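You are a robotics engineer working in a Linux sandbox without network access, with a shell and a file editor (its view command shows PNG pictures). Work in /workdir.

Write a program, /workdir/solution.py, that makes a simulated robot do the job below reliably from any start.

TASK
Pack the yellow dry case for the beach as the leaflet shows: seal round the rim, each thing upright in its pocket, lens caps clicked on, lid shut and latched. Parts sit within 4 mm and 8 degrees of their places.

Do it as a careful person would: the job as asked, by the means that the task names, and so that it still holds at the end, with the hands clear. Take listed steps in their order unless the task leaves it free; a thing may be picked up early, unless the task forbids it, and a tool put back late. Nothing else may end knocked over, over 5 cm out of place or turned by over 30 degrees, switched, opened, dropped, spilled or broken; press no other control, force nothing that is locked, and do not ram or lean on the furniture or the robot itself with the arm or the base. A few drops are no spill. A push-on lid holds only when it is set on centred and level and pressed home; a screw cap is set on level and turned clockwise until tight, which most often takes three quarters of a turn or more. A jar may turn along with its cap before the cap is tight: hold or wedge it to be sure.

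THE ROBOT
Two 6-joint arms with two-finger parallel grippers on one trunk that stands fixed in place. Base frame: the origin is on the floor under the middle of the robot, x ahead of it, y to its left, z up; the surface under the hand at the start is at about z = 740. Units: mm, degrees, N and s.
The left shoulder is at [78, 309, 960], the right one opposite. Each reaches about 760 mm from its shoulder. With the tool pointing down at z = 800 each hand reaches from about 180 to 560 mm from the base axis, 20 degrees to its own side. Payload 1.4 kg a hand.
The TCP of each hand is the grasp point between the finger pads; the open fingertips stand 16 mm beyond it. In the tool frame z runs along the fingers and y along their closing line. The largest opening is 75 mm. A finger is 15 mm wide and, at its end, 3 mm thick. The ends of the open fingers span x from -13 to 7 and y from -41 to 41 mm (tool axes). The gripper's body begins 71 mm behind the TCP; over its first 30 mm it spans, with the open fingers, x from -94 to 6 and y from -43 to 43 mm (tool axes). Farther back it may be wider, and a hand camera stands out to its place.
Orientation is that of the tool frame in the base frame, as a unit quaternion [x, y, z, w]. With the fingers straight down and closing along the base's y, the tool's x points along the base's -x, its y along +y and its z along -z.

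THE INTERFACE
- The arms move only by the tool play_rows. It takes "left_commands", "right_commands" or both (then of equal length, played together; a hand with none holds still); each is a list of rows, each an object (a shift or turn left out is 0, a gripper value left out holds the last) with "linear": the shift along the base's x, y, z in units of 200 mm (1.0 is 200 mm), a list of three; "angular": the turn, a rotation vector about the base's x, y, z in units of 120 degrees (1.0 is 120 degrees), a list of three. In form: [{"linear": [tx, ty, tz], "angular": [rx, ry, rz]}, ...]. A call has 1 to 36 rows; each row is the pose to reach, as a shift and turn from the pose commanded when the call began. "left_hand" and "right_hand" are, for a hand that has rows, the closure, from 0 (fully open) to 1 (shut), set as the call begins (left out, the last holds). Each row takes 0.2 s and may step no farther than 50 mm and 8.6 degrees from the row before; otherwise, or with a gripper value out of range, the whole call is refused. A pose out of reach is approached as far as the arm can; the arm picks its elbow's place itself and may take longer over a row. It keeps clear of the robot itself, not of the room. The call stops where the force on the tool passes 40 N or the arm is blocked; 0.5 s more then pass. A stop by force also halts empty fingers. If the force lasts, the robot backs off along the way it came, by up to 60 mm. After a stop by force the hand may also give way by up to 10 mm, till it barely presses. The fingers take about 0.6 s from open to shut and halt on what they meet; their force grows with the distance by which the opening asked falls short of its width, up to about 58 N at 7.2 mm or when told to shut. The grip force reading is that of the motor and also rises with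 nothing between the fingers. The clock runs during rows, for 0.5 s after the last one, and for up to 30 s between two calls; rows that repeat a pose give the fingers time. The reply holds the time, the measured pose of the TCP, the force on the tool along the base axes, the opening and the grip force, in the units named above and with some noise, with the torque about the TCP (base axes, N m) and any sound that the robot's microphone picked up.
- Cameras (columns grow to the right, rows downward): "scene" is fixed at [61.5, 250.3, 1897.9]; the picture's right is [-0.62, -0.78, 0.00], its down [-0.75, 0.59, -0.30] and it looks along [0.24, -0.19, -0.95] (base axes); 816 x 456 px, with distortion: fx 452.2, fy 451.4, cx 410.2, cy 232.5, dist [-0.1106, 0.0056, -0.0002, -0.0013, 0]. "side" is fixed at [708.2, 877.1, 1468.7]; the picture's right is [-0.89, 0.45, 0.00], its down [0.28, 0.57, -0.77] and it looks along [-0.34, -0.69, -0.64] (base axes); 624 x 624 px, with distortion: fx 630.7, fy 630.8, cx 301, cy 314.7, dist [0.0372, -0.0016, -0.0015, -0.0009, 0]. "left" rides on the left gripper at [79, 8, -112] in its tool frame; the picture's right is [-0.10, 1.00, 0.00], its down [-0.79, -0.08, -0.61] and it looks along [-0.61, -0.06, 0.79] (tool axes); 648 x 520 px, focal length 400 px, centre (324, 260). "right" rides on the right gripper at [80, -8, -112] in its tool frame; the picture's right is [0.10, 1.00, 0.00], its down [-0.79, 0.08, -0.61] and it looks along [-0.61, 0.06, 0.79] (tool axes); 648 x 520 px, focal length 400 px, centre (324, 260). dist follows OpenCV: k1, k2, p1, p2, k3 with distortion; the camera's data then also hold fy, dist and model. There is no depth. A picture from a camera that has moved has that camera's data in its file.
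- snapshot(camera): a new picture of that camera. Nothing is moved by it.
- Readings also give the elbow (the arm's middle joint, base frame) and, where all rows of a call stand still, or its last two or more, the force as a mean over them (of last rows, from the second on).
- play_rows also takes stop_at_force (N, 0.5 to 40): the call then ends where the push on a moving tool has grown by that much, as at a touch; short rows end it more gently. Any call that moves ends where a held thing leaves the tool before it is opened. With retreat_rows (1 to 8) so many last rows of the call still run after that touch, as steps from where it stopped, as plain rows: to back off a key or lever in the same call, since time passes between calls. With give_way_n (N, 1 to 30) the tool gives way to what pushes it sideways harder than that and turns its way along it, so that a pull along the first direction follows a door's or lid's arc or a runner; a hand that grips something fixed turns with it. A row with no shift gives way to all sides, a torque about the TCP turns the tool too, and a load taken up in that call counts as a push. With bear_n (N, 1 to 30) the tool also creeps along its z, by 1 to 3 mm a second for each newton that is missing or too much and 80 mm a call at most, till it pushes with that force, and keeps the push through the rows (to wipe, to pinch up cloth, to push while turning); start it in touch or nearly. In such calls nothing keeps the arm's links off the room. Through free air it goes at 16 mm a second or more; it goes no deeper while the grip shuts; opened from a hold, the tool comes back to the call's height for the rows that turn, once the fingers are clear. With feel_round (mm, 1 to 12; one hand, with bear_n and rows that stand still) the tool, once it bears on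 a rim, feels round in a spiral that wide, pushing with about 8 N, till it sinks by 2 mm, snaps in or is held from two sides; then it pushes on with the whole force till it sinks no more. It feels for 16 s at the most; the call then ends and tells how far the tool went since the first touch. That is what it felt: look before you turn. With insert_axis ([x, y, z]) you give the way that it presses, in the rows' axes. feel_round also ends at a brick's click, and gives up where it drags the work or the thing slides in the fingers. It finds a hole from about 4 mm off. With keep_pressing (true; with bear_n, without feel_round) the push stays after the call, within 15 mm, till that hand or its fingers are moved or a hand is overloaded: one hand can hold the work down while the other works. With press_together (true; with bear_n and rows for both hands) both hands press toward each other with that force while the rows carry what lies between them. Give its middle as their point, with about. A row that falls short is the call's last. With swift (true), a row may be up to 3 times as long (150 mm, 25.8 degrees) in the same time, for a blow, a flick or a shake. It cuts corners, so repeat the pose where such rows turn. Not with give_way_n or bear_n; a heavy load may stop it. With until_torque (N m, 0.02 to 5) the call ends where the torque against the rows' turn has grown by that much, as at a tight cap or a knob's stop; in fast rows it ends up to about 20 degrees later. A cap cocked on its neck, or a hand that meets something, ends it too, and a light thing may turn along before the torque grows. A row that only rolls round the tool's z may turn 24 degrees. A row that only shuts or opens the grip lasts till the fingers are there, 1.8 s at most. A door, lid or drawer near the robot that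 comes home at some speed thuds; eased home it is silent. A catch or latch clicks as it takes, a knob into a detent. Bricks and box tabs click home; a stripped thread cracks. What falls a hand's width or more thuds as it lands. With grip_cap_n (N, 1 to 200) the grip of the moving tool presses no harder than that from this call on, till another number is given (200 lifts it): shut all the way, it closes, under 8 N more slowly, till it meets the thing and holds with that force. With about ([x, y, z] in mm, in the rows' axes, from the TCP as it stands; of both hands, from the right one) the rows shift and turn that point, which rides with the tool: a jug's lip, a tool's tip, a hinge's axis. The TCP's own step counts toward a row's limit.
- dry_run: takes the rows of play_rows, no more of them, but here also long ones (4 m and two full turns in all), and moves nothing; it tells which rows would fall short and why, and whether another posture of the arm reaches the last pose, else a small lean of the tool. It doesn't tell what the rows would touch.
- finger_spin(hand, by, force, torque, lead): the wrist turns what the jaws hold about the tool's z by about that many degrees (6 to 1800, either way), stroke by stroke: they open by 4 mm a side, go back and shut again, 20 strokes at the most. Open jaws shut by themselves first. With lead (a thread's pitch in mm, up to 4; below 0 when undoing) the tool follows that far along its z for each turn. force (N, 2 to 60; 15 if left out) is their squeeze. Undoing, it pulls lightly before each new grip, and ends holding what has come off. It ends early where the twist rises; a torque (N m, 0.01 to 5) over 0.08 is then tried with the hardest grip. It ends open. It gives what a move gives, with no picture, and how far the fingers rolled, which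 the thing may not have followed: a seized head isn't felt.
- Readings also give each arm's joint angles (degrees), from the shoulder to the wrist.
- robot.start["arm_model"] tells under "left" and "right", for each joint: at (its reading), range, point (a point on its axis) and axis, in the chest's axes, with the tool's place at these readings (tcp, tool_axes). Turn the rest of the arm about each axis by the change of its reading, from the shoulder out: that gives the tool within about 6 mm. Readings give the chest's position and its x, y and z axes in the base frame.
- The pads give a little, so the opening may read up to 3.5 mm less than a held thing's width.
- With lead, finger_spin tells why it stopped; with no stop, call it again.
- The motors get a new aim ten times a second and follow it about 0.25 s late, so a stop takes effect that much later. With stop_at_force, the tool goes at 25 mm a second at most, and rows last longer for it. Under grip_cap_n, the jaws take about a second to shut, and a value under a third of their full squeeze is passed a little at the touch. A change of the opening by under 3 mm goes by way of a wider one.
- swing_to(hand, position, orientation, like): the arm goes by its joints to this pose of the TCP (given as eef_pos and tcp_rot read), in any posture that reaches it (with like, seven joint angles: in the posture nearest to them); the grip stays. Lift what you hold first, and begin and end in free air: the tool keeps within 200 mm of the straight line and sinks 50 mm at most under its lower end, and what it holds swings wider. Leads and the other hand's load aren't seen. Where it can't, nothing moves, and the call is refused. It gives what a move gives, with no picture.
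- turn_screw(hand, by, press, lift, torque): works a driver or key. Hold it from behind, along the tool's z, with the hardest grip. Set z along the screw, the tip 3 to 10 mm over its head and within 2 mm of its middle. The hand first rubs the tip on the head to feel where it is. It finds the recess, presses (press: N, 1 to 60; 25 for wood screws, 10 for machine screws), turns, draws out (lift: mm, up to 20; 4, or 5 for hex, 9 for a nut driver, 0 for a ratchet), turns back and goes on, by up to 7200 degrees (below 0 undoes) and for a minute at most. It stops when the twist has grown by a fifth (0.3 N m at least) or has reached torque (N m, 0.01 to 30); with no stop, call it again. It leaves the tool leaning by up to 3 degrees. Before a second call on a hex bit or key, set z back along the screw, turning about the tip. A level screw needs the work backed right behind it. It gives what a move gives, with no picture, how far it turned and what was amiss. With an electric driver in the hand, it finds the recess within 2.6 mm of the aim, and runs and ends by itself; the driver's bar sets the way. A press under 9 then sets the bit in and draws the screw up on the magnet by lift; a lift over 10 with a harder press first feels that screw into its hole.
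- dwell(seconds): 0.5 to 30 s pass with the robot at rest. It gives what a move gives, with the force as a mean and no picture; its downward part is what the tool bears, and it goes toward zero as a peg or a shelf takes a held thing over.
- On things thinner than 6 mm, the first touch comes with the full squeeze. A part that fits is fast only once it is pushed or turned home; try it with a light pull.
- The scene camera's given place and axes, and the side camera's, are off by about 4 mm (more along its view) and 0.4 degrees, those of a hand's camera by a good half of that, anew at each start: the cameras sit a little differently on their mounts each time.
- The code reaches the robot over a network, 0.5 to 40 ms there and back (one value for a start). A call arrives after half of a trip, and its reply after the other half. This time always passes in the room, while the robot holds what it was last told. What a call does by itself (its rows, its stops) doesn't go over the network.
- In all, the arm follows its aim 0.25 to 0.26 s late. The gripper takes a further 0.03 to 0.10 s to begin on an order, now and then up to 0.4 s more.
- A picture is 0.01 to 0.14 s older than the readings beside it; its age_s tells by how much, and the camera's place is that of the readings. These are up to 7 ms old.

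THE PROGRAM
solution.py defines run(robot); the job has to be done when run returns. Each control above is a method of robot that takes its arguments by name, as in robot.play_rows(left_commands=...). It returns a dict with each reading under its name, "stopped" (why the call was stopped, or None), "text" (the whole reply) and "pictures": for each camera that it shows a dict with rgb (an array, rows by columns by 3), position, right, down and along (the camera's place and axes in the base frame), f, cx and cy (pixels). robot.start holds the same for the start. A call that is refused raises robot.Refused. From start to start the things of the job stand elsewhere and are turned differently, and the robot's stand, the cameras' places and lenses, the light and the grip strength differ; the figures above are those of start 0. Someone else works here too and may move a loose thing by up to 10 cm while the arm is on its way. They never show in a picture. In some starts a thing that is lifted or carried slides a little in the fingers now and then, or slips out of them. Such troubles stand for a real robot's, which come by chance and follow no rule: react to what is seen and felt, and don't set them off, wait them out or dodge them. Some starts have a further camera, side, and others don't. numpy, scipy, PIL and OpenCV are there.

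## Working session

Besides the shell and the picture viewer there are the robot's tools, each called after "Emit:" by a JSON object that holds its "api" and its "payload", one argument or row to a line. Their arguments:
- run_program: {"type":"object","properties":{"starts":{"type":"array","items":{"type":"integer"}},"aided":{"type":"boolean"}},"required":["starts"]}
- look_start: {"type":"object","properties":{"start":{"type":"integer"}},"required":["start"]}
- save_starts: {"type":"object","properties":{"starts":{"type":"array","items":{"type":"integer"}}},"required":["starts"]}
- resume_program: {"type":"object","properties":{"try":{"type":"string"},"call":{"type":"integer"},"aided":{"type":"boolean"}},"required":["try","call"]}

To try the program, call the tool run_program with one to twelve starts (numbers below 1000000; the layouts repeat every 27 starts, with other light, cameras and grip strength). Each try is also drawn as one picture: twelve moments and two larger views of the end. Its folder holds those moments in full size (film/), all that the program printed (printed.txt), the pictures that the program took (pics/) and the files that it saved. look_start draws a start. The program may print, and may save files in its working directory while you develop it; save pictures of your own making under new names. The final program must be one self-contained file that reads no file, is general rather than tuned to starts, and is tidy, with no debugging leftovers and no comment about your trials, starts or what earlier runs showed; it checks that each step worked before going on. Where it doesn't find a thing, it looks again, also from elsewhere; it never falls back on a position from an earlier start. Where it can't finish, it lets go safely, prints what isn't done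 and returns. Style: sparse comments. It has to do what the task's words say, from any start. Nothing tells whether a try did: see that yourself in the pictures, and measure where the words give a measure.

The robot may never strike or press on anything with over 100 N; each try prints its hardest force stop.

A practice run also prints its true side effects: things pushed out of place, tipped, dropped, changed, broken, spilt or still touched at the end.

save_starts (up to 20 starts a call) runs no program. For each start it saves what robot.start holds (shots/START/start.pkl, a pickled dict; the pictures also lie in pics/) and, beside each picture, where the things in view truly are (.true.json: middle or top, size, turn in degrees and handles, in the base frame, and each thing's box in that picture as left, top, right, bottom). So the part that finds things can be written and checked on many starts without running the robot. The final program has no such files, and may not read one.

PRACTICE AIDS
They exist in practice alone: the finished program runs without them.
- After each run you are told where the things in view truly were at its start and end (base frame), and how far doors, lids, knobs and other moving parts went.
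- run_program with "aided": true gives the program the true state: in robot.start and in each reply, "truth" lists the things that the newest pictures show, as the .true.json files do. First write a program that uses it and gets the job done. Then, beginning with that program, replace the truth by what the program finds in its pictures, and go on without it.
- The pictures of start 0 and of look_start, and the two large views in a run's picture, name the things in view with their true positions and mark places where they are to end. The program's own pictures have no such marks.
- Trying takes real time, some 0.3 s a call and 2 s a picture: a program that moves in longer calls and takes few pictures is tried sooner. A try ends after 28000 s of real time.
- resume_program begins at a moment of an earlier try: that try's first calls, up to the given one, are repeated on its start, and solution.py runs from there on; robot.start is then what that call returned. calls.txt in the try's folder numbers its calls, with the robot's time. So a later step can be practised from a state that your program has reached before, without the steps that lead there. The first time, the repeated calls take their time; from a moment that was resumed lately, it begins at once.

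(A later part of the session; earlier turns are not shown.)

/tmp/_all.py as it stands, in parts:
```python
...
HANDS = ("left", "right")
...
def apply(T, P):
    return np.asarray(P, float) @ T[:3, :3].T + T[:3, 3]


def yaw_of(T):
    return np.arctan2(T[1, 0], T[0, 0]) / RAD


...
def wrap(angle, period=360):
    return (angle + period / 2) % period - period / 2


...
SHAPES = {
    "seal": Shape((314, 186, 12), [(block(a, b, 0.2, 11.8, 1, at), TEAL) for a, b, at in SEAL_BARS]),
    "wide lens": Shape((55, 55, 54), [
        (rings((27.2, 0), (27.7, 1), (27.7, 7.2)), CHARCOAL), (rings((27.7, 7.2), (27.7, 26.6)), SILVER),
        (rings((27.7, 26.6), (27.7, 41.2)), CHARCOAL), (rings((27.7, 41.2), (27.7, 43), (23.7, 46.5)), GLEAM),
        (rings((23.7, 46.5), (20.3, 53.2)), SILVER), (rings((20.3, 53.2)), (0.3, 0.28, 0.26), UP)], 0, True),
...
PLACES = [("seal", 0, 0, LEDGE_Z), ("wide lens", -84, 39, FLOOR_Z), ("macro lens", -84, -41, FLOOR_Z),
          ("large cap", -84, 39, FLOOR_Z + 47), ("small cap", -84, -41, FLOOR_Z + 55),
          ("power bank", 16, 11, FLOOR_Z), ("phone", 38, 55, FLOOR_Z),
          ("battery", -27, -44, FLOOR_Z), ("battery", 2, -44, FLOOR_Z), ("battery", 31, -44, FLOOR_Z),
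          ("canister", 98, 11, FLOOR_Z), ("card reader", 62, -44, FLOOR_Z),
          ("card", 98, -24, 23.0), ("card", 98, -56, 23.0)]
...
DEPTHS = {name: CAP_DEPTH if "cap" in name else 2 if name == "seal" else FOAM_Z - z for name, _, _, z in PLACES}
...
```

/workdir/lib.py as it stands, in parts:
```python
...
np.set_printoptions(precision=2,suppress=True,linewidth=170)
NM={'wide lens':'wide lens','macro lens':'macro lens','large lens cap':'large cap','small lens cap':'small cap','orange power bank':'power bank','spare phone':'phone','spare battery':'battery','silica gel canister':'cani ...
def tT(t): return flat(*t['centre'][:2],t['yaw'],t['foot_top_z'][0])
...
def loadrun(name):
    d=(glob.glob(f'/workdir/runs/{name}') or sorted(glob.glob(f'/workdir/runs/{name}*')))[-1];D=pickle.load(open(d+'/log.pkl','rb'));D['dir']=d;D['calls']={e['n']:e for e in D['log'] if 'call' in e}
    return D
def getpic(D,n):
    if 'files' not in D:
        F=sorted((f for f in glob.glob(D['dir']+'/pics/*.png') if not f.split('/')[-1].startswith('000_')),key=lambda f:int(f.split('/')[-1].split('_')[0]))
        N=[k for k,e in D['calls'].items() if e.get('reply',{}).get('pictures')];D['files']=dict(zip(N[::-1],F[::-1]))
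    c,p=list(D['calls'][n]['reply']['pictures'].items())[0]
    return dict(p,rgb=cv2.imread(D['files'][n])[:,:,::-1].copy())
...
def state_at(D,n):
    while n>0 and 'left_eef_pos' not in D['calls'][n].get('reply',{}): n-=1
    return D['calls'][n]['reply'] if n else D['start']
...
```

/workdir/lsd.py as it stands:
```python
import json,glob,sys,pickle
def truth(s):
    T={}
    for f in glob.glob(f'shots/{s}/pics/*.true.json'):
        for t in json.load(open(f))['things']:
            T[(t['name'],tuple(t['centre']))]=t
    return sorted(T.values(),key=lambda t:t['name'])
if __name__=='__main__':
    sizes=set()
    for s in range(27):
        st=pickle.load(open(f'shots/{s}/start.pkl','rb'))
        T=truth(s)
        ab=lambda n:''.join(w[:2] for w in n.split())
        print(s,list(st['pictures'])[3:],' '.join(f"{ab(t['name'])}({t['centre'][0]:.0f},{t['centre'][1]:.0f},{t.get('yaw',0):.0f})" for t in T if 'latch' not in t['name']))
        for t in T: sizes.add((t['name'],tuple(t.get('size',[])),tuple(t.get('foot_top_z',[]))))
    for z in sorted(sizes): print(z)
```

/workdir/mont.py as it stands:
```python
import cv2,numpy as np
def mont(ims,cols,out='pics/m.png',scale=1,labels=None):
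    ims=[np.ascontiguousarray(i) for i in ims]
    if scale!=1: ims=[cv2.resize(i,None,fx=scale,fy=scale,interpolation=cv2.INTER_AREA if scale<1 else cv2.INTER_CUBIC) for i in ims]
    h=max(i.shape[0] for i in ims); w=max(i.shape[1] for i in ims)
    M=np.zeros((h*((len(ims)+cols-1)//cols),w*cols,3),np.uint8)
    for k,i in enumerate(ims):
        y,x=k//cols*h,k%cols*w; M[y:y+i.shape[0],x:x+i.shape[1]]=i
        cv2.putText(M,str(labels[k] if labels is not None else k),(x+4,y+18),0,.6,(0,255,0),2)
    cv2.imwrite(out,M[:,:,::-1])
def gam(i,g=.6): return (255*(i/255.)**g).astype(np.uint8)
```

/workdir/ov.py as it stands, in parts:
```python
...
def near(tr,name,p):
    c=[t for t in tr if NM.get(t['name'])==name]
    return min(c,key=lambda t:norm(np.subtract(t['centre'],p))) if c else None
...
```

```bash
cd /workdir; cat > tt.py <<'E'
from lib import *
np.set_printoptions(precision=1)
D=loadrun(sys.argv[1]);name=sys.argv[2];a,b=map(int,sys.argv[3:5]);C=None
notes={}
for e in D['log']:
    if e.get('tag') in('over','down','home'): notes[e['n']]=f"{e['tag']}{'*'*bool(e.get('feels'))} est={e['off']}"
    if e.get('tag')=='inspect': notes[e['n']]='inspect'
for n in range(1,b+1):
    tr=(D['calls'][n].get('reply') or {}).get('truth') or []
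    for t in tr:
        if t['name']=='dry case': C=tT(t)
    if n<a or (n not in notes and len(sys.argv)<6): continue
    c=[(apply(inv(C),t['centre'])-(x,y,z+DEPTHS[name]+SHAPES[name].height/2),t) for t in tr if NM.get(t['name'])==name for nm,x,y,z in PLACES if nm==name]
    st=state_at(D,n);near=lambda t:min(norm(np.subtract(t['centre'],st[h+'_eef_pos'])) for h in HANDS)
    if c:
        d,t=min(c,key=lambda k:norm(k[0])+3*near(k[1]));print(n,'true',d,int(wrap(t['yaw']-yaw_of(C))),t['tilt'],notes.get(n,''))
    else: print(n,'-',notes.get(n,''))
E
python3 - 035_start59 phone 320 372 < tt.py; python3 - <<'E'
from lib import *
D=loadrun('035_start59')
ims=[gam(getpic(D,n)['rgb'],.7)[::-1,::-1] for n in (321,355,370,372)]
cv2.imwrite('/tmp/m.png',np.vstack([np.hstack(ims[:2]),np.hstack(ims[2:])])[:,:,::-1])
E
```

```text
324 true [-1. -1.  0.] 0 180 over est=[-1.6 -1.2  1.5 -0.1  0.1 -0.2]
325 true [0. 1. 0.] 0 179 down est=[ 0.6  0.9 -1.   0.5 -0.4 -0.1]
329 true [0. 2. 5.] 0 179 over est=[ 0.3  1.2  5.2  0.2  0.2 -0.1]
330 true [1. 1. 1.] 1 176 down* est=[ 3.1 -0.1 -0.1  3.5  0.3  0.7]
340 true [-2.  0.  2.] 0 180 over est=[-2.   0.1  2.8  0.1 -0.3 -0.1]
341 true [-1.  2.  0.] 0 180 down est=[-1.3  1.1 -1.   0.4 -0.4  0.2]
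345 true [-3. -1.  1.] 0 179 over est=[-3.7 -0.5  1.8 -0.   0.  -0.2]
346 true [-8.  2. -7.] 0 173 down* est=[-10.5   1.8  -7.3  -1.4   4.1  -0. ]
348 true [ -6.   2. -12.] 0 169 home est=[ -6.5   0.8 -16.9  -1.5   3.1   0.1]
358 true [2. 1. 9.] 0 174 over est=[ 2.8  0.9  4.   0.1 -0.2  0.2]
359 true [3. 3. 6.] 0 175 down est=[ 5.1  2.  -0.7  0.4 -1.1  0.2]
363 true [0. 1. 9.] 0 173 over est=[ 1.7  0.4  3.4  0.1  0.4 -0.1]
364 true [ -1.  -1. -12.] 0 169 down* est=[ -3.5   0.2 -19.    1.1   1.7   0.5]
366 true [ -1.   0. -12.] 0 169 home est=[ -2.   -0.4 -22.5   1.    0.9   0.6]
370 true [ -1.   0. -12.] 1 169 inspect
372 true [ -1.   0. -12.] 1 169 inspect
```

View /tmp/m.png

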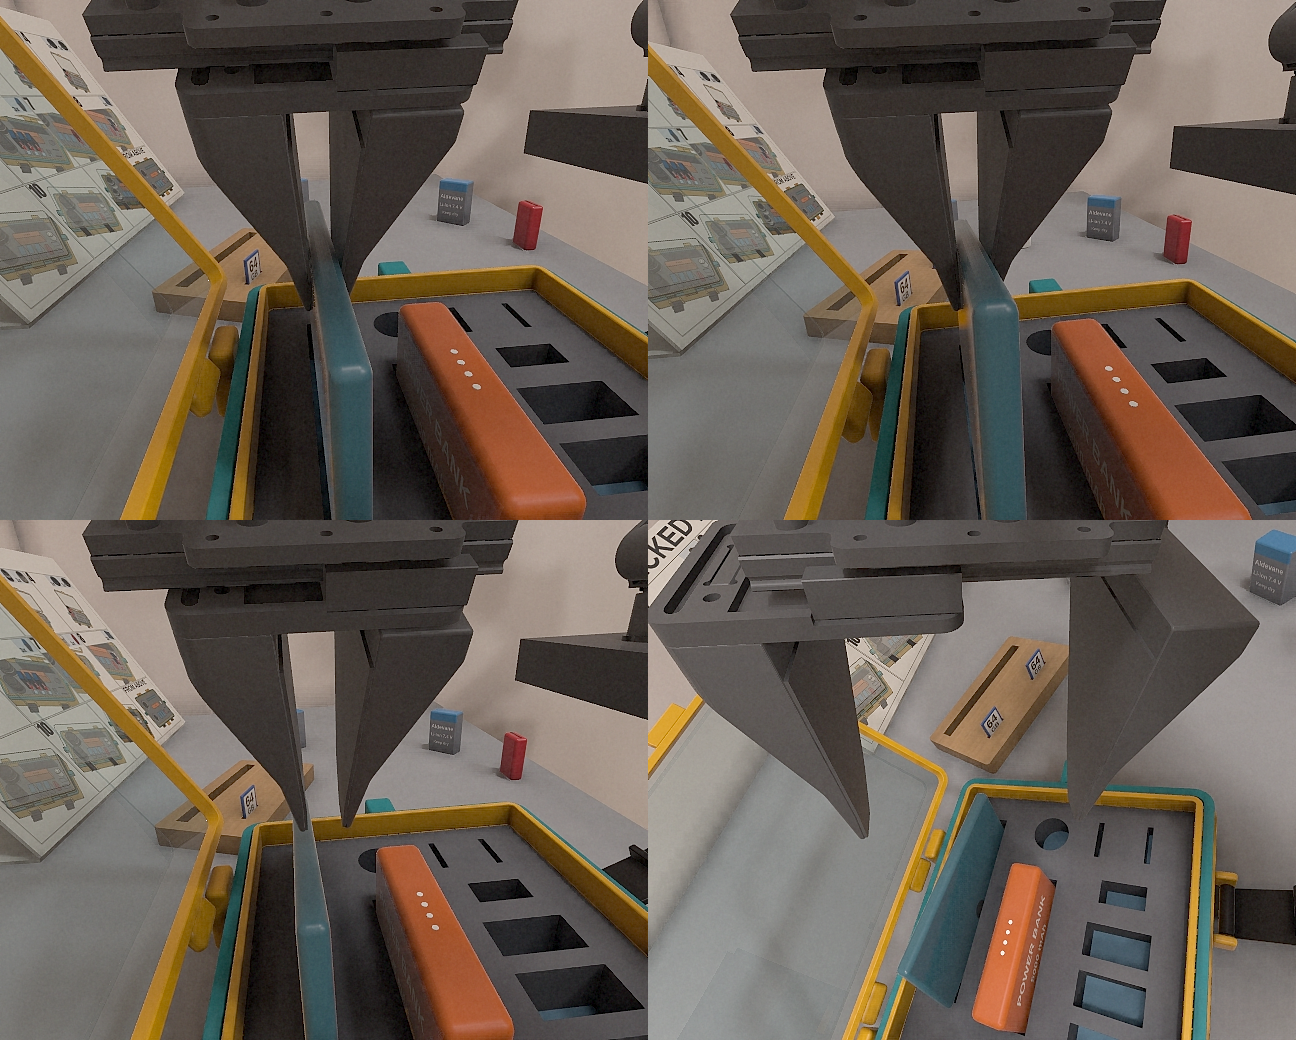

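```bash
cd /workdir && wc src/*.py && cat ed.py g.sh final.py && ls dev runs | head -80
```

```text
   139    708   4447 src/a_geom.py
   147   1198   8055 src/b_shapes.py
   152    953   6893 src/c_plan.py
   496   3356  24810 src/d_vision.py
   198   1144   9445 src/e_arm.py
   609   4371  34674 src/f_world.py
   318   2172  15937 src/g_grasp.py
   504   2710  23311 src/h_pack.py
   200    939   8353 src/i_close.py
  2763  17551 135925 total
import glob
def sub(a,b,n=1):
    F=[f for f in sorted(glob.glob('/workdir/src/*.py')) if a in open(f).read()]
    assert len(F)==1 or (F and n!=1),(F,a[:70])
    for f in F:
        s=open(f).read();assert n!=1 or s.count(a)==1,(s.count(a),a[:70]);open(f,'w').write(s.replace(a,b))
def redef(name,new):
    """replaces a whole def/class, named by its first line's start"""
    F=[f for f in sorted(glob.glob('/workdir/src/*.py')) if '\n'+name in open(f).read()];assert len(F)==1,(F,name)
    L=open(F[0]).read().split('\n');I=[k for k,l in enumerate(L) if l.startswith(name)];assert len(I)==1,name
    i=I[0];ind=len(name)-len(name.lstrip());j=i+1
    while j<len(L) and (not L[j].strip() or len(L[j])-len(L[j].lstrip())>ind): j+=1
    while not L[j-1].strip(): j-=1
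    if not new: i-=1 if ind else 2
    open(F[0],'w').write('\n'.join(L[:i]+(new.strip('\n').split('\n') if new else [])+L[j:]))
#!/bin/bash
# g.sh RUN : the unusual lines of each start
for d in /workdir/runs/$1*; do echo "== $(basename $d)"; awk '
/ plan /{ if(p!="" && ($1-n>33 || odd)) print p" ["$1-n"]" buf; p=$0; n=$1; buf=""; odd=($0~/passes=[1-9]|name=tab/); next}
/SETBACK|SLID|SKIP|moved|elsewhere|REFUSED|Error|latch angle|found/ || (/TEXT/ && !/heard: (snap|click)$/ && !/TEXT head pan[^|]*$/){ if(p=="") print; else {buf=buf"\n    "substr($0,1,130); odd=1}}
/cpu/{print p buf; print}' $d/o.txt | cut -c1-150; done
import glob,re,ast,builtins,sys
s=''.join(open(f).read() for f in sorted(glob.glob('/workdir/src/*.py')))
s=re.sub(r'^ *NOTE\(.*\n','',s,flags=re.M);t=ast.parse(s)
open(sys.argv[1],'w').write(s)
loads={n.id for n in ast.walk(t) if isinstance(n,ast.Name) and isinstance(n.ctx,ast.Load)}|{n.attr for n in ast.walk(t) if isinstance(n,ast.Attribute) and isinstance(n.ctx,ast.Load)}
defs={n.id for n in ast.walk(t) if isinstance(n,ast.Name) and isinstance(n.ctx,ast.Store)}|{n.name for n in ast.walk(t) if isinstance(n,(ast.FunctionDef,ast.ClassDef))}|{(a.asname or a.name) for n in ast.walk(t) if isinstance(n,(ast.Import,ast.ImportFrom)) for a in n.names}|{n.arg for n in ast.walk(t) if isinstance(n,ast.arg)}|{n.name for n in ast.walk(t) if isinstance(n,ast.ExceptHandler) and n.name}
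print('unused',(defs|{n.attr for n in ast.walk(t) if isinstance(n,ast.Attribute) and isinstance(n.ctx,ast.Store)})-loads)
print('undefined',{n.id for n in ast.walk(t) if isinstance(n,ast.Name)}-defs-set(dir(builtins)))
for f in ast.walk(t):
    if isinstance(f,ast.FunctionDef):
        L={n.id for n in ast.walk(f) if isinstance(n,ast.Name) and isinstance(n.ctx,ast.Load)}
        S={n.id for n in ast.walk(f) if isinstance(n,ast.Name) and isinstance(n.ctx,ast.Store)}|{a.arg for a in f.args.args}
        if S-L-{'_'}: print(f.name,S-L-{'_'})
print(len(s.split('\n')),'lines; over 120:',sum(len(l)>120 for l in s.split('\n')))
dev:
e1.py
e2.py
e3.py
e4.py
e5.py
e6.py
e7.py
e8.py
fault.py
kin0.py
mv0.py
rec.py
skip.py
vis0.py

runs:
003_start0
004_start0
005_start0
006_start0
007_start0
008_start0
008_start3
009_start13
009_start14
010_start0
011_start0
011_start14
012_start14
013_start14
014_start14
015_start0
015_start1
015_start2
016_start1
016_start3
016_start4
016_start5
017_start1
018_start1
019_start21
019_start3
019_start9
020_start9
021_start9
022_start9
023_start19
023_start2
024_start11
024_start12
024_start19
024_start6
024_start7
024_start8
025_start27
025_start28
025_start30
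025_start32
025_start36
025_start40
025_start41
025_start42
025_start43
025_start44
025_start45
025_start47
026_start10
027_start1
027_start10
027_start20
027_start22
027_start23
027_start24
027_start25
027_start26
027_start3
027_start41
027_start5
027_start9
```

```bash
cd /workdir && cat src/h_pack.py
```

```text
# ---------------------------------------------------------------- taking and setting down

# Offsets, along and across the pads, at which a thing is tried on its pocket.
PROBES = [(-0.6, 0), (-3, 0), (2, 0), (-1, 1.6), (-1, -1.6), (-6, 0), (5, 0)]


def view_tool(view):
    return view.T @ inv(view.mount)


def close_on(hold, T, dip=0):
    """Brings the open fingers round the thing, which is at T, and grips it."""
    arm, grip = hold.arm, T @ hold.reach
    if not arm.creep(gap(arm.pose, grip), 7):
        arm.settle(grip, 0.8, 2)
    NOTE("at grip", miss=gap(arm.pose, grip))
    if norm(gap(arm.pose, grip)[:3]) > 5:
        raise Setback("the fingers met something at the %s" % hold.thing.name)
    if dip:
        arm.creep((0, 0, -dip), 1.5)
    slid = gap(inv(hold.reach), inv(arm.pose) @ T) * (1, 0, 1, 0, 1, 0)
    arm.grip(0, 5)
    hold.grasp = hold.first_grasp = inv(nudged(inv(hold.grasp), slid))
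    NOTE("gripped", width=arm.opening, slid=slid, force=arm.state[arm.hand + "_grip_force"])
    check_grip(hold)


def find_again(world, thing):
    """Looks for the stand if the thing was in it, and for the thing itself unless the stand has been moved."""
    was, stand = thing.T, world.find("stand")
    if thing in world.riders(stand):
        world.seek(stand)
    if norm(gap(was, thing.T)) < 8:
        world.seek(thing, [was])


def straighten(world, hold, grip):
    """Sets a gripped thing so straight that its slot lets it go; if the arm needs that, the stand comes a little nearer."""
    arm, stand = hold.arm, world.find("stand")
    pivot = shift(*(grip @ inv(hold.grasp))[:3, 3] + (0, 0, 6)) @ rot(2, yaw_of(stand.T))
    turn = world.overlean(hold.thing, grip) * np.sign(world.slot_of(hold.thing)[1, 3])
    inward = (arm.base - grip)[:2, 3] / norm((arm.base - grip)[:2, 3])
    for part, distance in itertools.product((1, 0.8, 0.6, 0.4), range(0, world.stand_leeway + 1, 2)):
        drawn = shift(*inward * distance)
        T = drawn @ pivot @ rot(0, part * turn) @ inv(pivot) @ grip
        if arm.slack(shift(z=12) @ T) > 1.5 and world.is_vacant(stand, drawn @ stand.T):
            NOTE("straighten", turn=round(turn, 1), part=part, distance=distance)
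            arm.creep(gap(grip, T), 1.5)
            world.put(stand, drawn @ stand.T)
            world.stand_leeway -= distance
            return T
    return grip


def take(world, hold):
    """Looks at the thing from above its grasp, grips it and lifts it clear."""
    arm, thing = hold.arm, hold.thing
    planned = thing.T
    thing.failed_grips.append(planned @ hold.reach)
    wide = min(hold.opening + 25, 75)
    hover = arm.retreat(planned @ hold.reach, world.solids(arm), hold.opening)
    if arm.room(hover, wide, world.solids(arm))[0] < 8:
        wide = hold.opening
    arm.travel(hover, world.solids(arm), wide)
    view = arm.look()
    slot = world.slot_of(thing)
    T = world.spot(view, thing, 0, arm) if slot is None else world.spot_in_slot(view, thing, slot, arm)
    if T is None and world.stands_free(thing):
        T = world.spot(view, thing, 40, arm)
    if T is None:
        raise Missing("the %s is not where it was" % thing.name)
    world.check_others(view, arm, thing)
    turn = yaw_of(inv(T) @ planned)
    world.put(thing, T @ rot(2, turn - wrap(turn, thing.shape.turn or 1)))
    grip, others = thing.T @ hold.reach, world.solids(arm, [thing])
    above = nudged(grip, gap(planned @ hold.reach, hover) * 0.75)
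    room = arm.room(np.array([above, grip]), hold.opening, others).min()
    if norm(gap(planned, thing.T)) > 25 or room < -2.5 or arm.slack(grip) < 1.2:
        NOTE("elsewhere", d=gap(planned, thing.T), room=round(room, 1), slack=round(float(arm.slack(grip)), 1))
        raise Setback("the %s needs another grasp" % thing.name)
    arm.move(above, 8, hold.opening)
    arm.settle(above, 4, 1)
    close_on(hold, thing.T, 4 * (thing.centre[2] - thing.foot[2] < 3))
    thing.failed_grips.pop()
    if thing.name == "phone":
        world.find("stand").shape = BARE_STAND
    if world.overlean(thing, grip) > 0.5:
        grip = straighten(world, hold, grip)
    lifted = shift(z=world.sunk(thing) + 6) @ grip
    arm.move(lifted, 4, hold=0)
    check_grip(hold)
    arm.move(arm.retreat(lifted, others, hold.width, hold.load, 35), 10)
    check_grip(hold)
    fit_held(world, hold, arm.look())


def take_behind_lid(world, hold):
    """Takes the thing while the other hand holds the lid up, and waits aside while the lid is laid back."""
    arm, helper, lid = hold.arm, world.other(hold.arm), Flap(world)
    poses = lid.grab(helper, *hold.lid_plan)
    try:
        if not lid.follow(helper, poses):
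            raise Setback("the lid does not come up")
        take(world, hold)
    finally:
        with suppress(Setback):
            if hold.is_held:
                aside = fk(arm.base, (0, -15, 95, 80, 0, ik(arm.base, arm.pose)[5]))
                arm.travel(aside, world.solids(arm, [hold.thing]), load=hold.load, pace=30)
            else:
                back_off(world, arm, hold.opening)
                world.park(arm)
        lid.follow(helper, poses[::-1])
        lid.release(helper)
        lid.angle = LID_OPEN
        world.park(helper)


def check_grip(hold):
    if not hold.is_held:
        raise Setback("the %s is not in the fingers" % hold.thing.name)


def fit_held(world, hold, view):
    """Finds how the thing sits between the pads: from the last three pictures or, if it has slid, from this one."""
    thing, pads, first = hold.thing, shift(z=10), inv(hold.first_grasp)
    is_seal = thing.name == "seal"
    near, far = (1.7, 0.45, 1.5, 0.6, 1.3, 0.4), (4, 0.4, 4, 0.6, 8, 0.4)
    if is_seal:
        near, far = (1.5, 0.2, 1, 1, 1, 0.5), (4, 0.3, 3, 6, 6, 1)
    source = shape_source(view, thing.shape, world.screens(hold.arm, [thing]), view_tool(view), GREY if is_seal else None)
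    hold.views = hold.views[-2:] * (not is_seal) + [source]
    fit = Fit(hold.views, first, near, pads)
    kept, slid = Fit([source], fit.T, np.multiply(near, 0.1), pads), Fit([source], first, far, pads)
    NOTE("held", name=thing.name, kept=round(kept.quality, 2), slid=round(slid.quality, 2), d=fit.step @ fit.basis, wide=(slid.step @ slid.basis)[::2], fit=fit)
    if slid.quality * min(slid.count / max(kept.count, 1), 1) > max(kept.quality + 0.22, 0.6):
        NOTE("SLID", name=thing.name, fit=slid)
        fit, hold.views = slid, [source]
    hold.grasp = inv(fit.T)


def look_in_case(world, hold):
    """One picture that shows both the held thing and the case; gives the case's pose."""
    arm, thing = hold.arm, hold.thing
    view = arm.look()
    fit_held(world, hold, view)
    fit = world.fit_case(view, Thing(thing.name, hold.pose).solids(), [thing])
    return world.correct(arm, copy(view), fit) if fit else world.case


def aligned(hold, goal):
    """The tool pose that puts the thing at the goal; a round one keeps the turn it has."""
    if hold.thing.shape.is_round:
        goal = goal @ rot(2, yaw_of(inv(goal) @ hold.pose))
    return goal @ hold.grasp


def back_off(world, arm, opening):
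    arm.relax()
    arm.grip(opening, 4)
    arm.move(arm.retreat(arm.pose, world.solids(arm), arm.asked + 3), 7)


def let_go(world, hold, spare=4.0):
    hold.thing.T, hold.first_grasp = hold.pose, None
    back_off(world, hold.arm, max(hold.width, hold.arm.opening) + spare)


def is_upended(view, name, T, screens):
    """Whether the marks show that the thing is the other way up than T has it; None if neither end is in view."""
    a, b = TOP_MARKS[name]
    x, y = np.mgrid[-a:a:0.4, -b:b:0.4]
    for side, z in ((1, SHAPES[name].height), (-1, 0)):
        patch = apply(T, np.dstack([x, y, z + 0 * x]))
        ray = apply(inv(T), view.eye) - (0, 0, z)
        if side * ray[2] > 0.35 * norm(ray) and view.sees(patch.reshape(-1, 3), screens).all():
            image = cv2.GaussianBlur(View.sample(view.image, view.project(patch)).sum(2), (0, 0), 1)
            marks = [cv2.morphologyEx(image, kind, np.ones((11, 11))) for kind in (cv2.MORPH_TOPHAT, cv2.MORPH_BLACKHAT)]
            NOTE("ends", name=name, side=side, marks=round(float(np.max(marks) / np.median(image)), 2))
            return (np.max(marks) > 0.22 * np.median(image)) == (side < 0)
    return None


def pass_on(world, hold, onward):
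    """Holds the thing out; the other hand looks at it and takes it over, unless it proves to be upside down."""
    giver, taker, thing = hold.arm, onward.arm, hold.thing
    world.park(taker)
    giver.travel(onward.meeting @ hold.grasp, world.solids(giver, [thing]), load=hold.load, pace=30)
    check_grip(hold)
    fit_held(world, hold, giver.look())
    held = Thing(thing.name, hold.pose)
    solids = world.fixtures([thing]) + giver.solids(giver.pose, hold.width)
    taker.travel(held.T @ onward.grasp @ shift(z=-HOVER), solids + held.solids(), onward.opening, pace=30)
    check_grip(hold)
    view = taker.look()
    fit = Fit([shape_source(view, thing.shape, solids[1:], ground=None)], held.T, (3.5, 3.5, 5, 0.7, 0.7, 0.7), shift(*held.centre))
    NOTE("meet", name=thing.name, d=fit.step @ fit.basis, fit=fit)
    seen = fit.T if fit.quality > 0.5 else held.T
    if thing.may_be_upended and thing.name in TOP_MARKS:
        upended = is_upended(view, thing.name, seen, solids[1:])
        thing.may_be_upended = upended is None
        if upended:
            hold.grasp = hold.first_grasp = shift(z=thing.shape.height) @ rot(0, 180) @ hold.grasp
            hold.views = []
            taker.travel(taker.park_pose(), solids + held.solids())
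            return False
    taker.move(seen @ onward.grasp @ shift(z=-0.75 * HOVER), 8)
    close_on(onward, seen)
    hold.first_grasp = None
    giver.grip(hold.width + 8, 5)
    giver.move(giver.pose @ shift(z=-HOVER), 7)
    check_grip(onward)
    solids = world.fixtures([thing]) + taker.solids(taker.pose, onward.width)
    giver.travel(giver.park_pose(), solids + held.solids())
    check_grip(onward)
    fit_held(world, onward, taker.look())
    return True


def set_down(world, hold):
    """Leaves the thing in a safe place. With no way there it lets go as low as it can, and gives False."""
    arm, thing = hold.arm, hold.thing
    solids = world.solids(arm, [thing])
    for rest in plan_rests(world, hold):
        rise = world.sunk(Thing(thing.name, rest)) + 5
        above = shift(z=rise) @ rest @ hold.grasp
        with suppress(Setback):
            arm.travel(arm.retreat(above, solids, hold.width, hold.load, 25), solids, load=hold.load, pace=30)
            arm.move(above, 8)
            arm.settle(above, 0.5, 2)
            arm.sway((0, 0, -rise - 4), 0.6, 14)
            check_grip(hold)
            let_go(world, hold, 10)
            thing.T = rest
            return True
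        if not hold.is_held:
            return False
    poses = np.array([shift(z=-d) @ arm.pose for d in range(0, 500, 3)])
    room = arm.room(poses, hold.width, solids, hold.load)
    arm.move(poses[np.argmax((room < 2) | (arm.slack(poses) < 2))], 6)
    let_go(world, hold, 10)
    return False


def bring_over(world, hold, mouth):
    """Carries the thing to a little above the mouth, a pose in the case's frame."""
    arm = hold.arm
    world.make_way(arm, world.case @ mouth @ hold.grasp)
    solids = world.solids(arm, [hold.thing])

    def merit(rise):
        T = shift(z=rise) @ world.case @ mouth @ hold.grasp
        room = arm.room(T, hold.width, solids, hold.load)[0]
        return min(room, 16) + 10 * min(arm.slack(T), 3)

    rise = max(range(8, 50, 4), key=merit)
    arm.travel(shift(z=rise) @ world.case @ mouth @ hold.grasp, solids, load=hold.load, pace=30)
    check_grip(hold)
    seen = look_in_case(world, hold) @ mouth
    arm.settle(aligned(hold, shift(z=rise) @ seen), 2, 1)
    arm.settle(aligned(hold, shift(z=6) @ seen), 1, 1)


def press_home(arm, step, clicks, most):
    """Presses step by step until a click is heard or the command leads the arm by that much."""
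    for _ in range(18):
        if arm.clicks > clicks or norm(gap(arm.read, arm.command)[:3]) > most or arm.creep(step, 2):
            break
        NOTE("press", lead=gap(arm.read, arm.command), f=arm.force)
    return arm.clicks > clicks


def try_mouth(hold, mouth, offset, feels):
    """Lowers the thing into the mouth, or feels round for it, and on home; lifts it again and gives False if it sticks."""
    arm, depth = hold.arm, DEPTHS[hold.thing.name]

    def sunk():
        check_grip(hold)
        return -(inv(mouth) @ hold.pose)[2, 3]

    aside = shift(*apply(rot(2, yaw_of(arm.pose @ rot(2, -90))), (*offset[::-1], 0)))
    arm.settle(aside @ aligned(hold, shift(z=3) @ mouth), 0.4, 3)
    NOTE("over", off=log6(inv(mouth) @ hold.pose), lead=gap(arm.read, arm.command))
    above, clicks = arm.command, arm.clicks
    check_grip(hold)
    if feels:
        arm.play([arm.command] * 3, bear_n=3, feel_round=4, insert_axis=[0, 0, -1])
        arm.command = arm.read
    else:
        arm.sway((0, 0, -9.5), 1.2, 24)
    NOTE("down", feels=feels, off=log6(inv(mouth) @ hold.pose), lead=gap(arm.read, arm.command))
    if "cap" in hold.thing.name:
        if sunk() > 1.5 and press_home(arm, (0, 0, -4), clicks, 14):
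            return True
    elif sunk() > 3:
        if sunk() < depth - 4:
            arm.sway((0, 0, -6), 0.8, 10)
        if sunk() > 7:
            arm.sway((0, 0, sunk() - depth - 3), 0.6, 12)
            NOTE("home", off=log6(inv(mouth) @ hold.pose), lead=gap(arm.read, arm.command))
            if sunk() > depth - 4:
                return True
    arm.play(arm.line(shift(z=3) @ above, 3))
    arm.command = arm.read if feels else arm.command
    arm.sync()
    return False


def insert(world, hold):
    """Lines the thing up over its pocket, or a cap over its lens, and puts it home."""
    arm = hold.arm
    place = inv(world.case) @ hold.goal @ shift(z=DEPTHS[hold.thing.name])
    for k, offset in enumerate(PROBES):
        if k:
            arm.creep((0, 0, 6), 4, hold=0)
            hold.views = []
        bring_over(world, hold, place)
        mouth = look_in_case(world, hold) @ place
        if any(try_mouth(hold, mouth, offset, feels) for feels in (False, True)):
            let_go(world, hold)
            return
    raise Setback("the %s does not go in" % hold.thing.name)


def lay_seal(world, hold):
    """Starts the seal over the rim, its far side first, as deep as the inner finger allows, and lets it slide down."""
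    arm = hold.arm
    place = inv(world.case) @ hold.goal @ shift(z=DEPTHS["seal"])
    bring_over(world, hold, place)
    for height in (4, 2.5):
        mouth = look_in_case(world, hold) @ place
        arm.settle(aligned(hold, shift(z=height) @ mouth), 0.25)
        NOTE("over", off=log6(inv(mouth) @ hold.pose), lead=gap(arm.read, arm.command))
    arm.sway((0, 0, -8), 0.8, 30, 0.3)
    for _ in range(3):
        NOTE("down", off=log6(inv(mouth) @ hold.pose), lead=gap(arm.read, arm.command))
        miss = gap(arm.pose, aligned(hold, mouth))
        if miss[2] < 3 and hold.is_held:
            arm.sway(miss * (1, 1, 0, 0, 0, 1), 2, 24, 0.6)
    let_go(world, hold, 10)


def seat_seal(world, seal):
    """Takes the seal by the tab at its higher end and works that end down."""
    lies = inv(world.case) @ seal.T
    place = flat(0, 0, yaw_of(lies) - wrap(yaw_of(lies), 180), LEDGE_Z)
    solids = world.fixtures([seal]) + Thing("seal", world.case @ place).solids()[:4]
    end, yaw, tilt = np.mgrid[-150:151:300, 0:181:180, -30:46:5].reshape(3, -1)
    grasps = np.array([dipped(x, 0, 4, *turn) for x, *turn in zip(end - 11 * np.sin(tilt * RAD) * np.cos(yaw * RAD), yaw, tilt)])
    costs = np.array([pose_costs(arm, world.case @ place @ grasps, np.full(len(grasps), 29), solids, 20)
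                      for arm in world.arms]) + (tilt / 32) ** 2 - end * lies[2, 0]
    which, k = np.unravel_index(costs.argmin(), costs.shape)
    if not np.isfinite(costs.min()):
        raise Setback("no hand gets at the seal's tabs")
    arm, grasp = world.arms[which], grasps[k]
    NOTE("plan", name="tab", hand=arm.hand, end=end[k], tilt=tilt[k], lies=log6(inv(place) @ lies))
    world.park(world.other(arm))
    arm.travel(arm.retreat(seal.T @ grasp, world.solids(arm), 29), world.solids(arm), 29)
    view = arm.look()
    fit = world.fit_case(view)
    case = world.correct(arm, view, fit) if fit else world.case
    arm.move(case @ lies @ grasp, 7)
    arm.settle(case @ lies @ grasp, 0.8, 2)
    arm.grip(13, 5)
    home = case @ place @ grasp
    high = gap(home, arm.pose)[2]
    arm.settle(shift(z=high) @ home, 0.4, 2)
    arm.sway((0, 0, -high - 4), 2, 35, 0.5)
    NOTE("down", off=gap(home, arm.pose), lead=gap(arm.read, arm.command))
    back_off(world, arm, 29)


def is_seated(world, arm, thing, place):
    """Looks whether the thing sits right down in its place, a pose in the case's frame, and notes where it is."""
    is_seal, views, seen = thing.name == "seal", [], []
    play, allowed = ((0.5, 0.5, 0.1, 0.1, 0.1, 0.2), 3) if is_seal else ((1, 0.8, 0.6, 4, 2, 0.7), 10)
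    thing.T = world.case @ place
    for attempt in range(2 if is_seal else 4):
        if is_seal:
            view, case = world.view_case(apply(place, (0, 0, 15)), arm)
        else:
            view = world.look_at(thing.centre, 250, [thing], views, arm)[1] if attempt else arm.look()
            fit = world.fit_case(view, doubt=1.5)
            case = fit.T if fit else world.case
        views.append(view)
        # A pocket's rim could pass for the foot of a thing that stands on the foam.
        rim = [Solid(case, (-LIP[0], -LIP[1], 0), (*LIP, FOAM_Z + 3))] * (not is_seal)
        source = shape_source(view, thing.shape, world.screens(arm, [thing]) + rim, ground=FOAM if is_seal else None)
        fits = [Fit([source], case @ shift(z=rise) @ place, spread) for rise, spread in (
            (0, play), (6, (1, 1, 5, 2, 2, 0.7)), (16, (2, 2, 5, 2, 2, 1)))]
        best = max(fits, key=lambda f: f.quality + (0.12 if is_seal else 0.3) * (f is fits[0]))
        high = (thing.balls(inv(case) @ best.T) - thing.balls(place))[:, 2].max()
        NOTE("inspect", name=thing.name, qs=np.array([100 * f.quality for f in fits]), high=round(high, 1), fit=best)
        if best.quality > 0.45:
            if high < allowed:
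                return True
            seen.append((best.quality, world.case @ inv(case) @ best.T))
    thing.T = max(seen, key=lambda s: s[0], default=(0, thing.T))[1]
    return False


def plans_with_lid(world, gives):
    """Runs of holds in which one hand takes the thing while the other keeps the lid upright."""
    thing, lid = gives[0].thing, Flap(world)
    for helper in world.arms:
        cost, yaw, angles, tilts = lid.plan(helper, LID_UPRIGHT)
        if np.isfinite(cost):
            solids = world.fixtures([thing], lid=False) + lid_solids(world.case @ lid_frame(LID_UPRIGHT + 5))
            solids += helper.solids(lid.tool(LID_UPRIGHT, yaw, tilts[-1]), lid.width)
            chain = plan_holds(world, gives, [world.other(helper)], solids)
            if chain:
                chain[0].lid_plan = yaw, angles, tilts
                chain[-1].cost += LID_COST
                yield chain


def choose_holds(world, things, place):
    """The cheapest run of holds that brings one of the things to the place; or None."""
    options = [plan_gives(world, thing, place) for thing in things]
    chains = list(filter(None, (plan_holds(world, gives, world.arms, world.fixtures([gives[0].thing])) for gives in options)))
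    for gives in options:
        if not any(chain[-1].cost < LID_COST + 3 for chain in chains):
            chains += plans_with_lid(world, gives)
    return min(chains, key=lambda chain: chain[-1].cost, default=None)


def recover(world, holds):
    """Frees the hands after a setback, and finds the thing again if it has got away."""
    thing, is_lost = holds[0].thing, any(hold.first_grasp is not None for hold in holds)
    hints = [thing.T] + [hold.goal for hold in holds if hold.goal is not None]
    for hold in sorted(holds[-2:], key=lambda h: h.is_held):
        if hold.is_held:
            with suppress(Setback):
                world.park(world.other(hold.arm))
            hold.arm.move(shift(z=30) @ hold.arm.pose, 5)
            is_lost = not set_down(world, hold)
        if hold.first_grasp is not None:
            thing.T = hold.pose
            thing.T = shift(z=min(world.surface(thing.centre)[0] - thing.foot[2], 0)) @ thing.T
        back_off(world, hold.arm, hold.opening)
    NOTE("ck", world=world)
    if is_lost:
        was = thing.T
        world.seek(thing, hints)
        if thing.name == "phone" and thing.T[:3, 0] @ was[:3, 0] < 0 and lean_of(thing.T) > 40:
            # The phone's two long edges look alike, but in toppling it keeps its heading.
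            thing.T = thing.T @ shift(z=thing.shape.height) @ rot(1, 180)


def carry(world, holds, place):
    """Passes the held thing from hand to hand until one can put it in; the holds are added to the list."""
    for _ in range(7):
        if holds[-1].goal is not None:
            return (lay_seal if place[0] == "seal" else insert)(world, holds[-1])
        chain = plan_passes(world, holds[-1:], plan_gives(world, holds[0].thing, place))
        if not chain:
            break
        holds.append(chain[1])
        if not pass_on(world, *chain[:2]):
            holds.pop()
    raise Setback("the %s cannot change hands" % place[0])


def pack(world, place):
    """Brings one thing to its place and sees that it sits there; one that lies loose in the case goes first."""
    doubts = 0
    for _ in range(12):
        things = [thing for thing in world.loose if thing.name == place[0]]
        things = [thing for thing in things if world.surface(thing.centre)[1] == FOAM] or things
        chain = choose_holds(world, things, place)
        if not chain:
            doubts += 1
            if doubts > 2:
                raise Setback("no hand can bring the %s to its place" % place[0])
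            NOTE("SETBACK", why="no plan")
            find_again(world, things[0])
            continue
        thing, holds = chain[0].thing, chain[:1]
        world.scene, thing.origin = world.view_scene(), thing.centre[:2]
        NOTE("plan", name=thing.name, hand=chain[0].arm.hand, cost=round(chain[-1].cost, 1), passes=len(chain) - 1, tilt=round(180 - lean_of(chain[0].grasp)))
        try:
            world.make_way(holds[0].arm, thing.T @ holds[0].reach)
            (take_behind_lid if holds[0].lid_plan else take)(world, holds[0])
            carry(world, holds, place)
        except Missing:
            find_again(world, thing)
            continue
        except Setback:
            recover(world, holds)
            continue
        arm, seat = holds[-1].arm, flat(*place[1:3], yaw_of(inv(world.case) @ holds[-1].goal), place[3])
        is_home = is_seated(world, arm, thing, seat)
        for _ in range(3 * (thing.name == "seal")):
            if not is_home:
                seat_seal(world, thing)
                is_home = is_seated(world, arm, thing, seat)
        if is_home:
            world.loose.remove(thing)
            world.filled.append(place)
            NOTE("ck", world=world)
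            return
    raise Setback("the %s does not stay in its place" % place[0])
```

```bash
cd /workdir && cat src/i_close.py
```

```text
# ---------------------------------------------------------------- lid and latches

class Flap:
    """The lid or a latch. It is held across its width, so that it can pivot between the pads."""

    def __init__(self, world, side=0):
        self.world, self.side, self.name = world, side, "latch" if side else "lid"
        self.point, self.width = ((0, -5, 49), 30) if side else ((0, -105, 52), 44)
        self.tried = []

    @property
    def angle(self):
        return self.world.latches[self.side] if self.side else self.world.lid

    @angle.setter
    def angle(self, angle):
        if self.side:
            self.world.latches[self.side] = angle
        else:
            self.world.lid = angle

    def frame(self, angle):
        return latch_frame(self.side, angle) if self.side else lid_frame(angle)

    def tool(self, angle, yaw, tilt):
        return self.world.case @ tool(apply(self.frame(angle), self.point), yaw, tilt) @ shift(z=-10)

    def angle_at(self, T):
        """Its angle when the pads hold it with the tool at T."""
        angles = np.arange(-10, 130, 0.5)
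        points = (self.world.case @ self.frame(angles) @ [*self.point, 1])[:, :3]
        return angles[norm(points - apply(T, (0, 0, 10)), axis=1).argmin()]

    def plan(self, arm, end):
        """The cheapest run of the tool's tilt along the arc: (cost, yaw, angles, tilts)."""
        start, tilts = self.angle, np.arange(-30, 111, 2.5)
        angles = np.linspace(start, end, int(abs(end - start) / 8) + 2)
        change = (tilts[:, None] - tilts) / 5
        plans = []
        for yaw in (90, -90):
            total, before = None, []
            for k, self.angle in enumerate(angles):
                poses, around = self.tool(self.angle, yaw, tilts), self.world.fixtures()
                cost = pose_costs(arm, poses, np.full(len(tilts), self.width + 12), around, 0, 0, 5, k in (0, len(angles) - 1))
                cost += (tilts / 150) ** 2
                if k:
                    ways = total + np.where(abs(change) > 3, np.inf, 0.05 * change ** 2)
                    before.append(ways.argmin(1))
                    cost += ways.min(1)
                total = cost
            path = [total.argmin()]
            for back in before[::-1]:
                path.insert(0, back[path[0]])
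            plans.append((total.min(), yaw, angles, tilts[path]))
        self.angle = start
        return min(plans, key=lambda p: p[0])

    def sighting(self, arm):
        """How far the lid's handle is seen off its reckoned place."""
        T = self.world.case @ self.frame(self.angle)
        fit = Fit([shape_source(arm.look(), LID)], T, (2.5, 2.5, 4, 0.3, 0.3, 0.3), T @ shift(*self.point))
        NOTE("handle", d=fit.step @ fit.basis, fit=fit)
        return apply(fit.T, self.point) - apply(T, self.point) if fit.quality > 0.45 else np.zeros(3)

    def grab(self, arm, yaw, angles, tilts):
        """Takes hold at the start of a plan; gives the tool's poses along it."""
        self.world.park(self.world.other(arm), PARK_TURNS[-1])
        arm.travel(way_out(self.tool(angles[0], yaw, tilts[0]), 45, 0), self.world.solids(arm), self.width + 14)
        off = np.zeros(3) if self.side else self.sighting(arm)
        stations = np.arange(4 * len(angles) - 3) / 4
        fine = [np.interp(stations, range(len(angles)), values) for values in (angles, tilts)]
        poses = [shift(*off * angle / angles[0]) @ self.tool(angle, yaw, tilt) for angle, tilt in zip(*fine)]
        if not arm.move(poses[0], 6) and norm(gap(arm.pose, poses[0])[:3]) < 7:
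            arm.settle(poses[0], 0.8, 2)
            arm.grip(self.width - 3.4, 5)
        return poses

    def is_held(self, arm):
        return abs(arm.opening - self.width) < 2

    def follow(self, arm, poses):
        """Goes on through the poses for as long as the flap comes along; tells whether it got to the last."""
        def follows():
            return self.is_held(arm) and norm(gap(arm.read, arm.command)[:3]) < 24

        nearest = np.argmin([norm(gap(arm.true(arm.command), T)) for T in poses])
        for first in range(nearest + 1, len(poses), 8):
            if not follows() or arm.play([arm.aim(T) for T in poses[first:first + 8]]) or not follows():
                return False
            self.angle = self.angle_at(arm.pose)
            NOTE("swing", at=self.angle, lead=gap(arm.read, arm.command)[:3] @ self.world.case[:3, :3], width=arm.opening)
        return follows()

    def release(self, arm):
        arm.relax()
        arm.grip(self.width + 14, 4)
        arm.move(way_out(arm.pose, 45, 0), 8)

    def shut(self, ends):
        """Takes the flap to the first of these angles that a hand can follow it to; tells whether it clicked."""
        for end in ends:
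            plans = {arm: self.plan(arm, end) for arm in self.world.arms}
            arm = min(plans, key=lambda a: plans[a][0] + 2 * self.tried.count(a))
            cost, *plan = plans[arm]
            if np.isfinite(cost):
                break
        else:
            raise Setback("no hand can follow the %s" % self.name)
        NOTE("plan", name=self.name, hand=arm.hand, end=end, yaw=plan[0], tilts=plan[2][[0, -1]])
        self.tried.append(arm)
        clicks = arm.clicks
        with suppress(Setback):
            self.follow(arm, self.grab(arm, *plan))
            if self.side and self.is_held(arm):
                # The wrist is the softest joint, so the push is made by bending it.
                lever = arm.pose[:3, :3] @ (WRIST - (0, 0, WRIST_LINK))
                press_home(arm, np.cross(lever, self.world.case[:3, 0]) / 78 + (0, 0, 0.2), clicks, 42)
        self.release(arm)
        return arm.clicks > clicks


def colours_at(view, points):
    """The colours at those of the points that the view shows."""
    seen = view.sees(points)
    return View.sample(view.image, view.project(points))[seen]


def is_shut(world):
    """Whether the lid's yellow handle shows at the front of the case."""
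    handle = np.array(list(itertools.product(range(-16, 17, 4), (-106, -102, -98), [56])))
    view, case = world.view_case((0, -70, LIP_Z))
    colours = colours_at(view, apply(case, handle))
    return len(colours) > 0 and np.mean(colours[:, 0] > 1.8 * colours[:, 2]) > 0.7


def shut_lid(world):
    lid = Flap(world)
    for _ in range(4):
        with suppress(Setback):
            world.view_case((0, 20, LIP_Z))
            lid.shut(range(0, 40, 3))
        lid.angle = 0
        with suppress(Setback):
            if is_shut(world):
                return
        lid.angle = LID_OPEN
    raise Setback("the lid does not shut")


def latch_angle(world, side):
    """The widest angle at which a view from above shows the latch's black tip."""
    view, case = world.view_case((side * 55, -105, 45))
    tip = np.array(list(itertools.product(range(-10, 11, 4), [-5], (47, 50))))
    for angle in range(LATCH_OPEN, 0, -5):
        colours = colours_at(view, apply(case @ latch_frame(side, angle), tip))
        if len(colours) and np.mean(colours.max(1) < 0.48) > 0.6:
            return angle
    return 0


def shut_latch(world, side):
    latch = Flap(world, side)
    for _ in range(6):
        if latch.shut((0, 4, 8, 12)):
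            latch.angle = 0
            return
        latch.angle = max(latch_angle(world, side), 5)
        NOTE("latch", angle=latch.angle)
    raise Setback("a latch does not catch")


# ---------------------------------------------------------------- the job

def run(robot):
    world = World(robot)
    try:
        world.survey()
        NOTE("ck", world=world)
        finish(world)
    except (Setback, robot.Refused) as trouble:
        missing = [place[0] for place in PLACES if place not in world.filled]
        missing += ["lid"] * bool(world.lid) + ["latch" for angle in world.latches.values() if angle]
        print("Stopped: %s. Not done: %s." % (trouble, ", ".join(missing)))
    for arm in world.arms:
        try:
            world.park(arm)
        except Setback as trouble:
            print("The %s arm stays where it is: %s." % (arm.hand, trouble))


def finish(world):
    for place in PLACES:
        if place not in world.filled:
            pack(world, place)
    shut_lid(world)
    for side in (-1, 1):
        shut_latch(world, side)
    print("The case is packed, shut and latched.")
```

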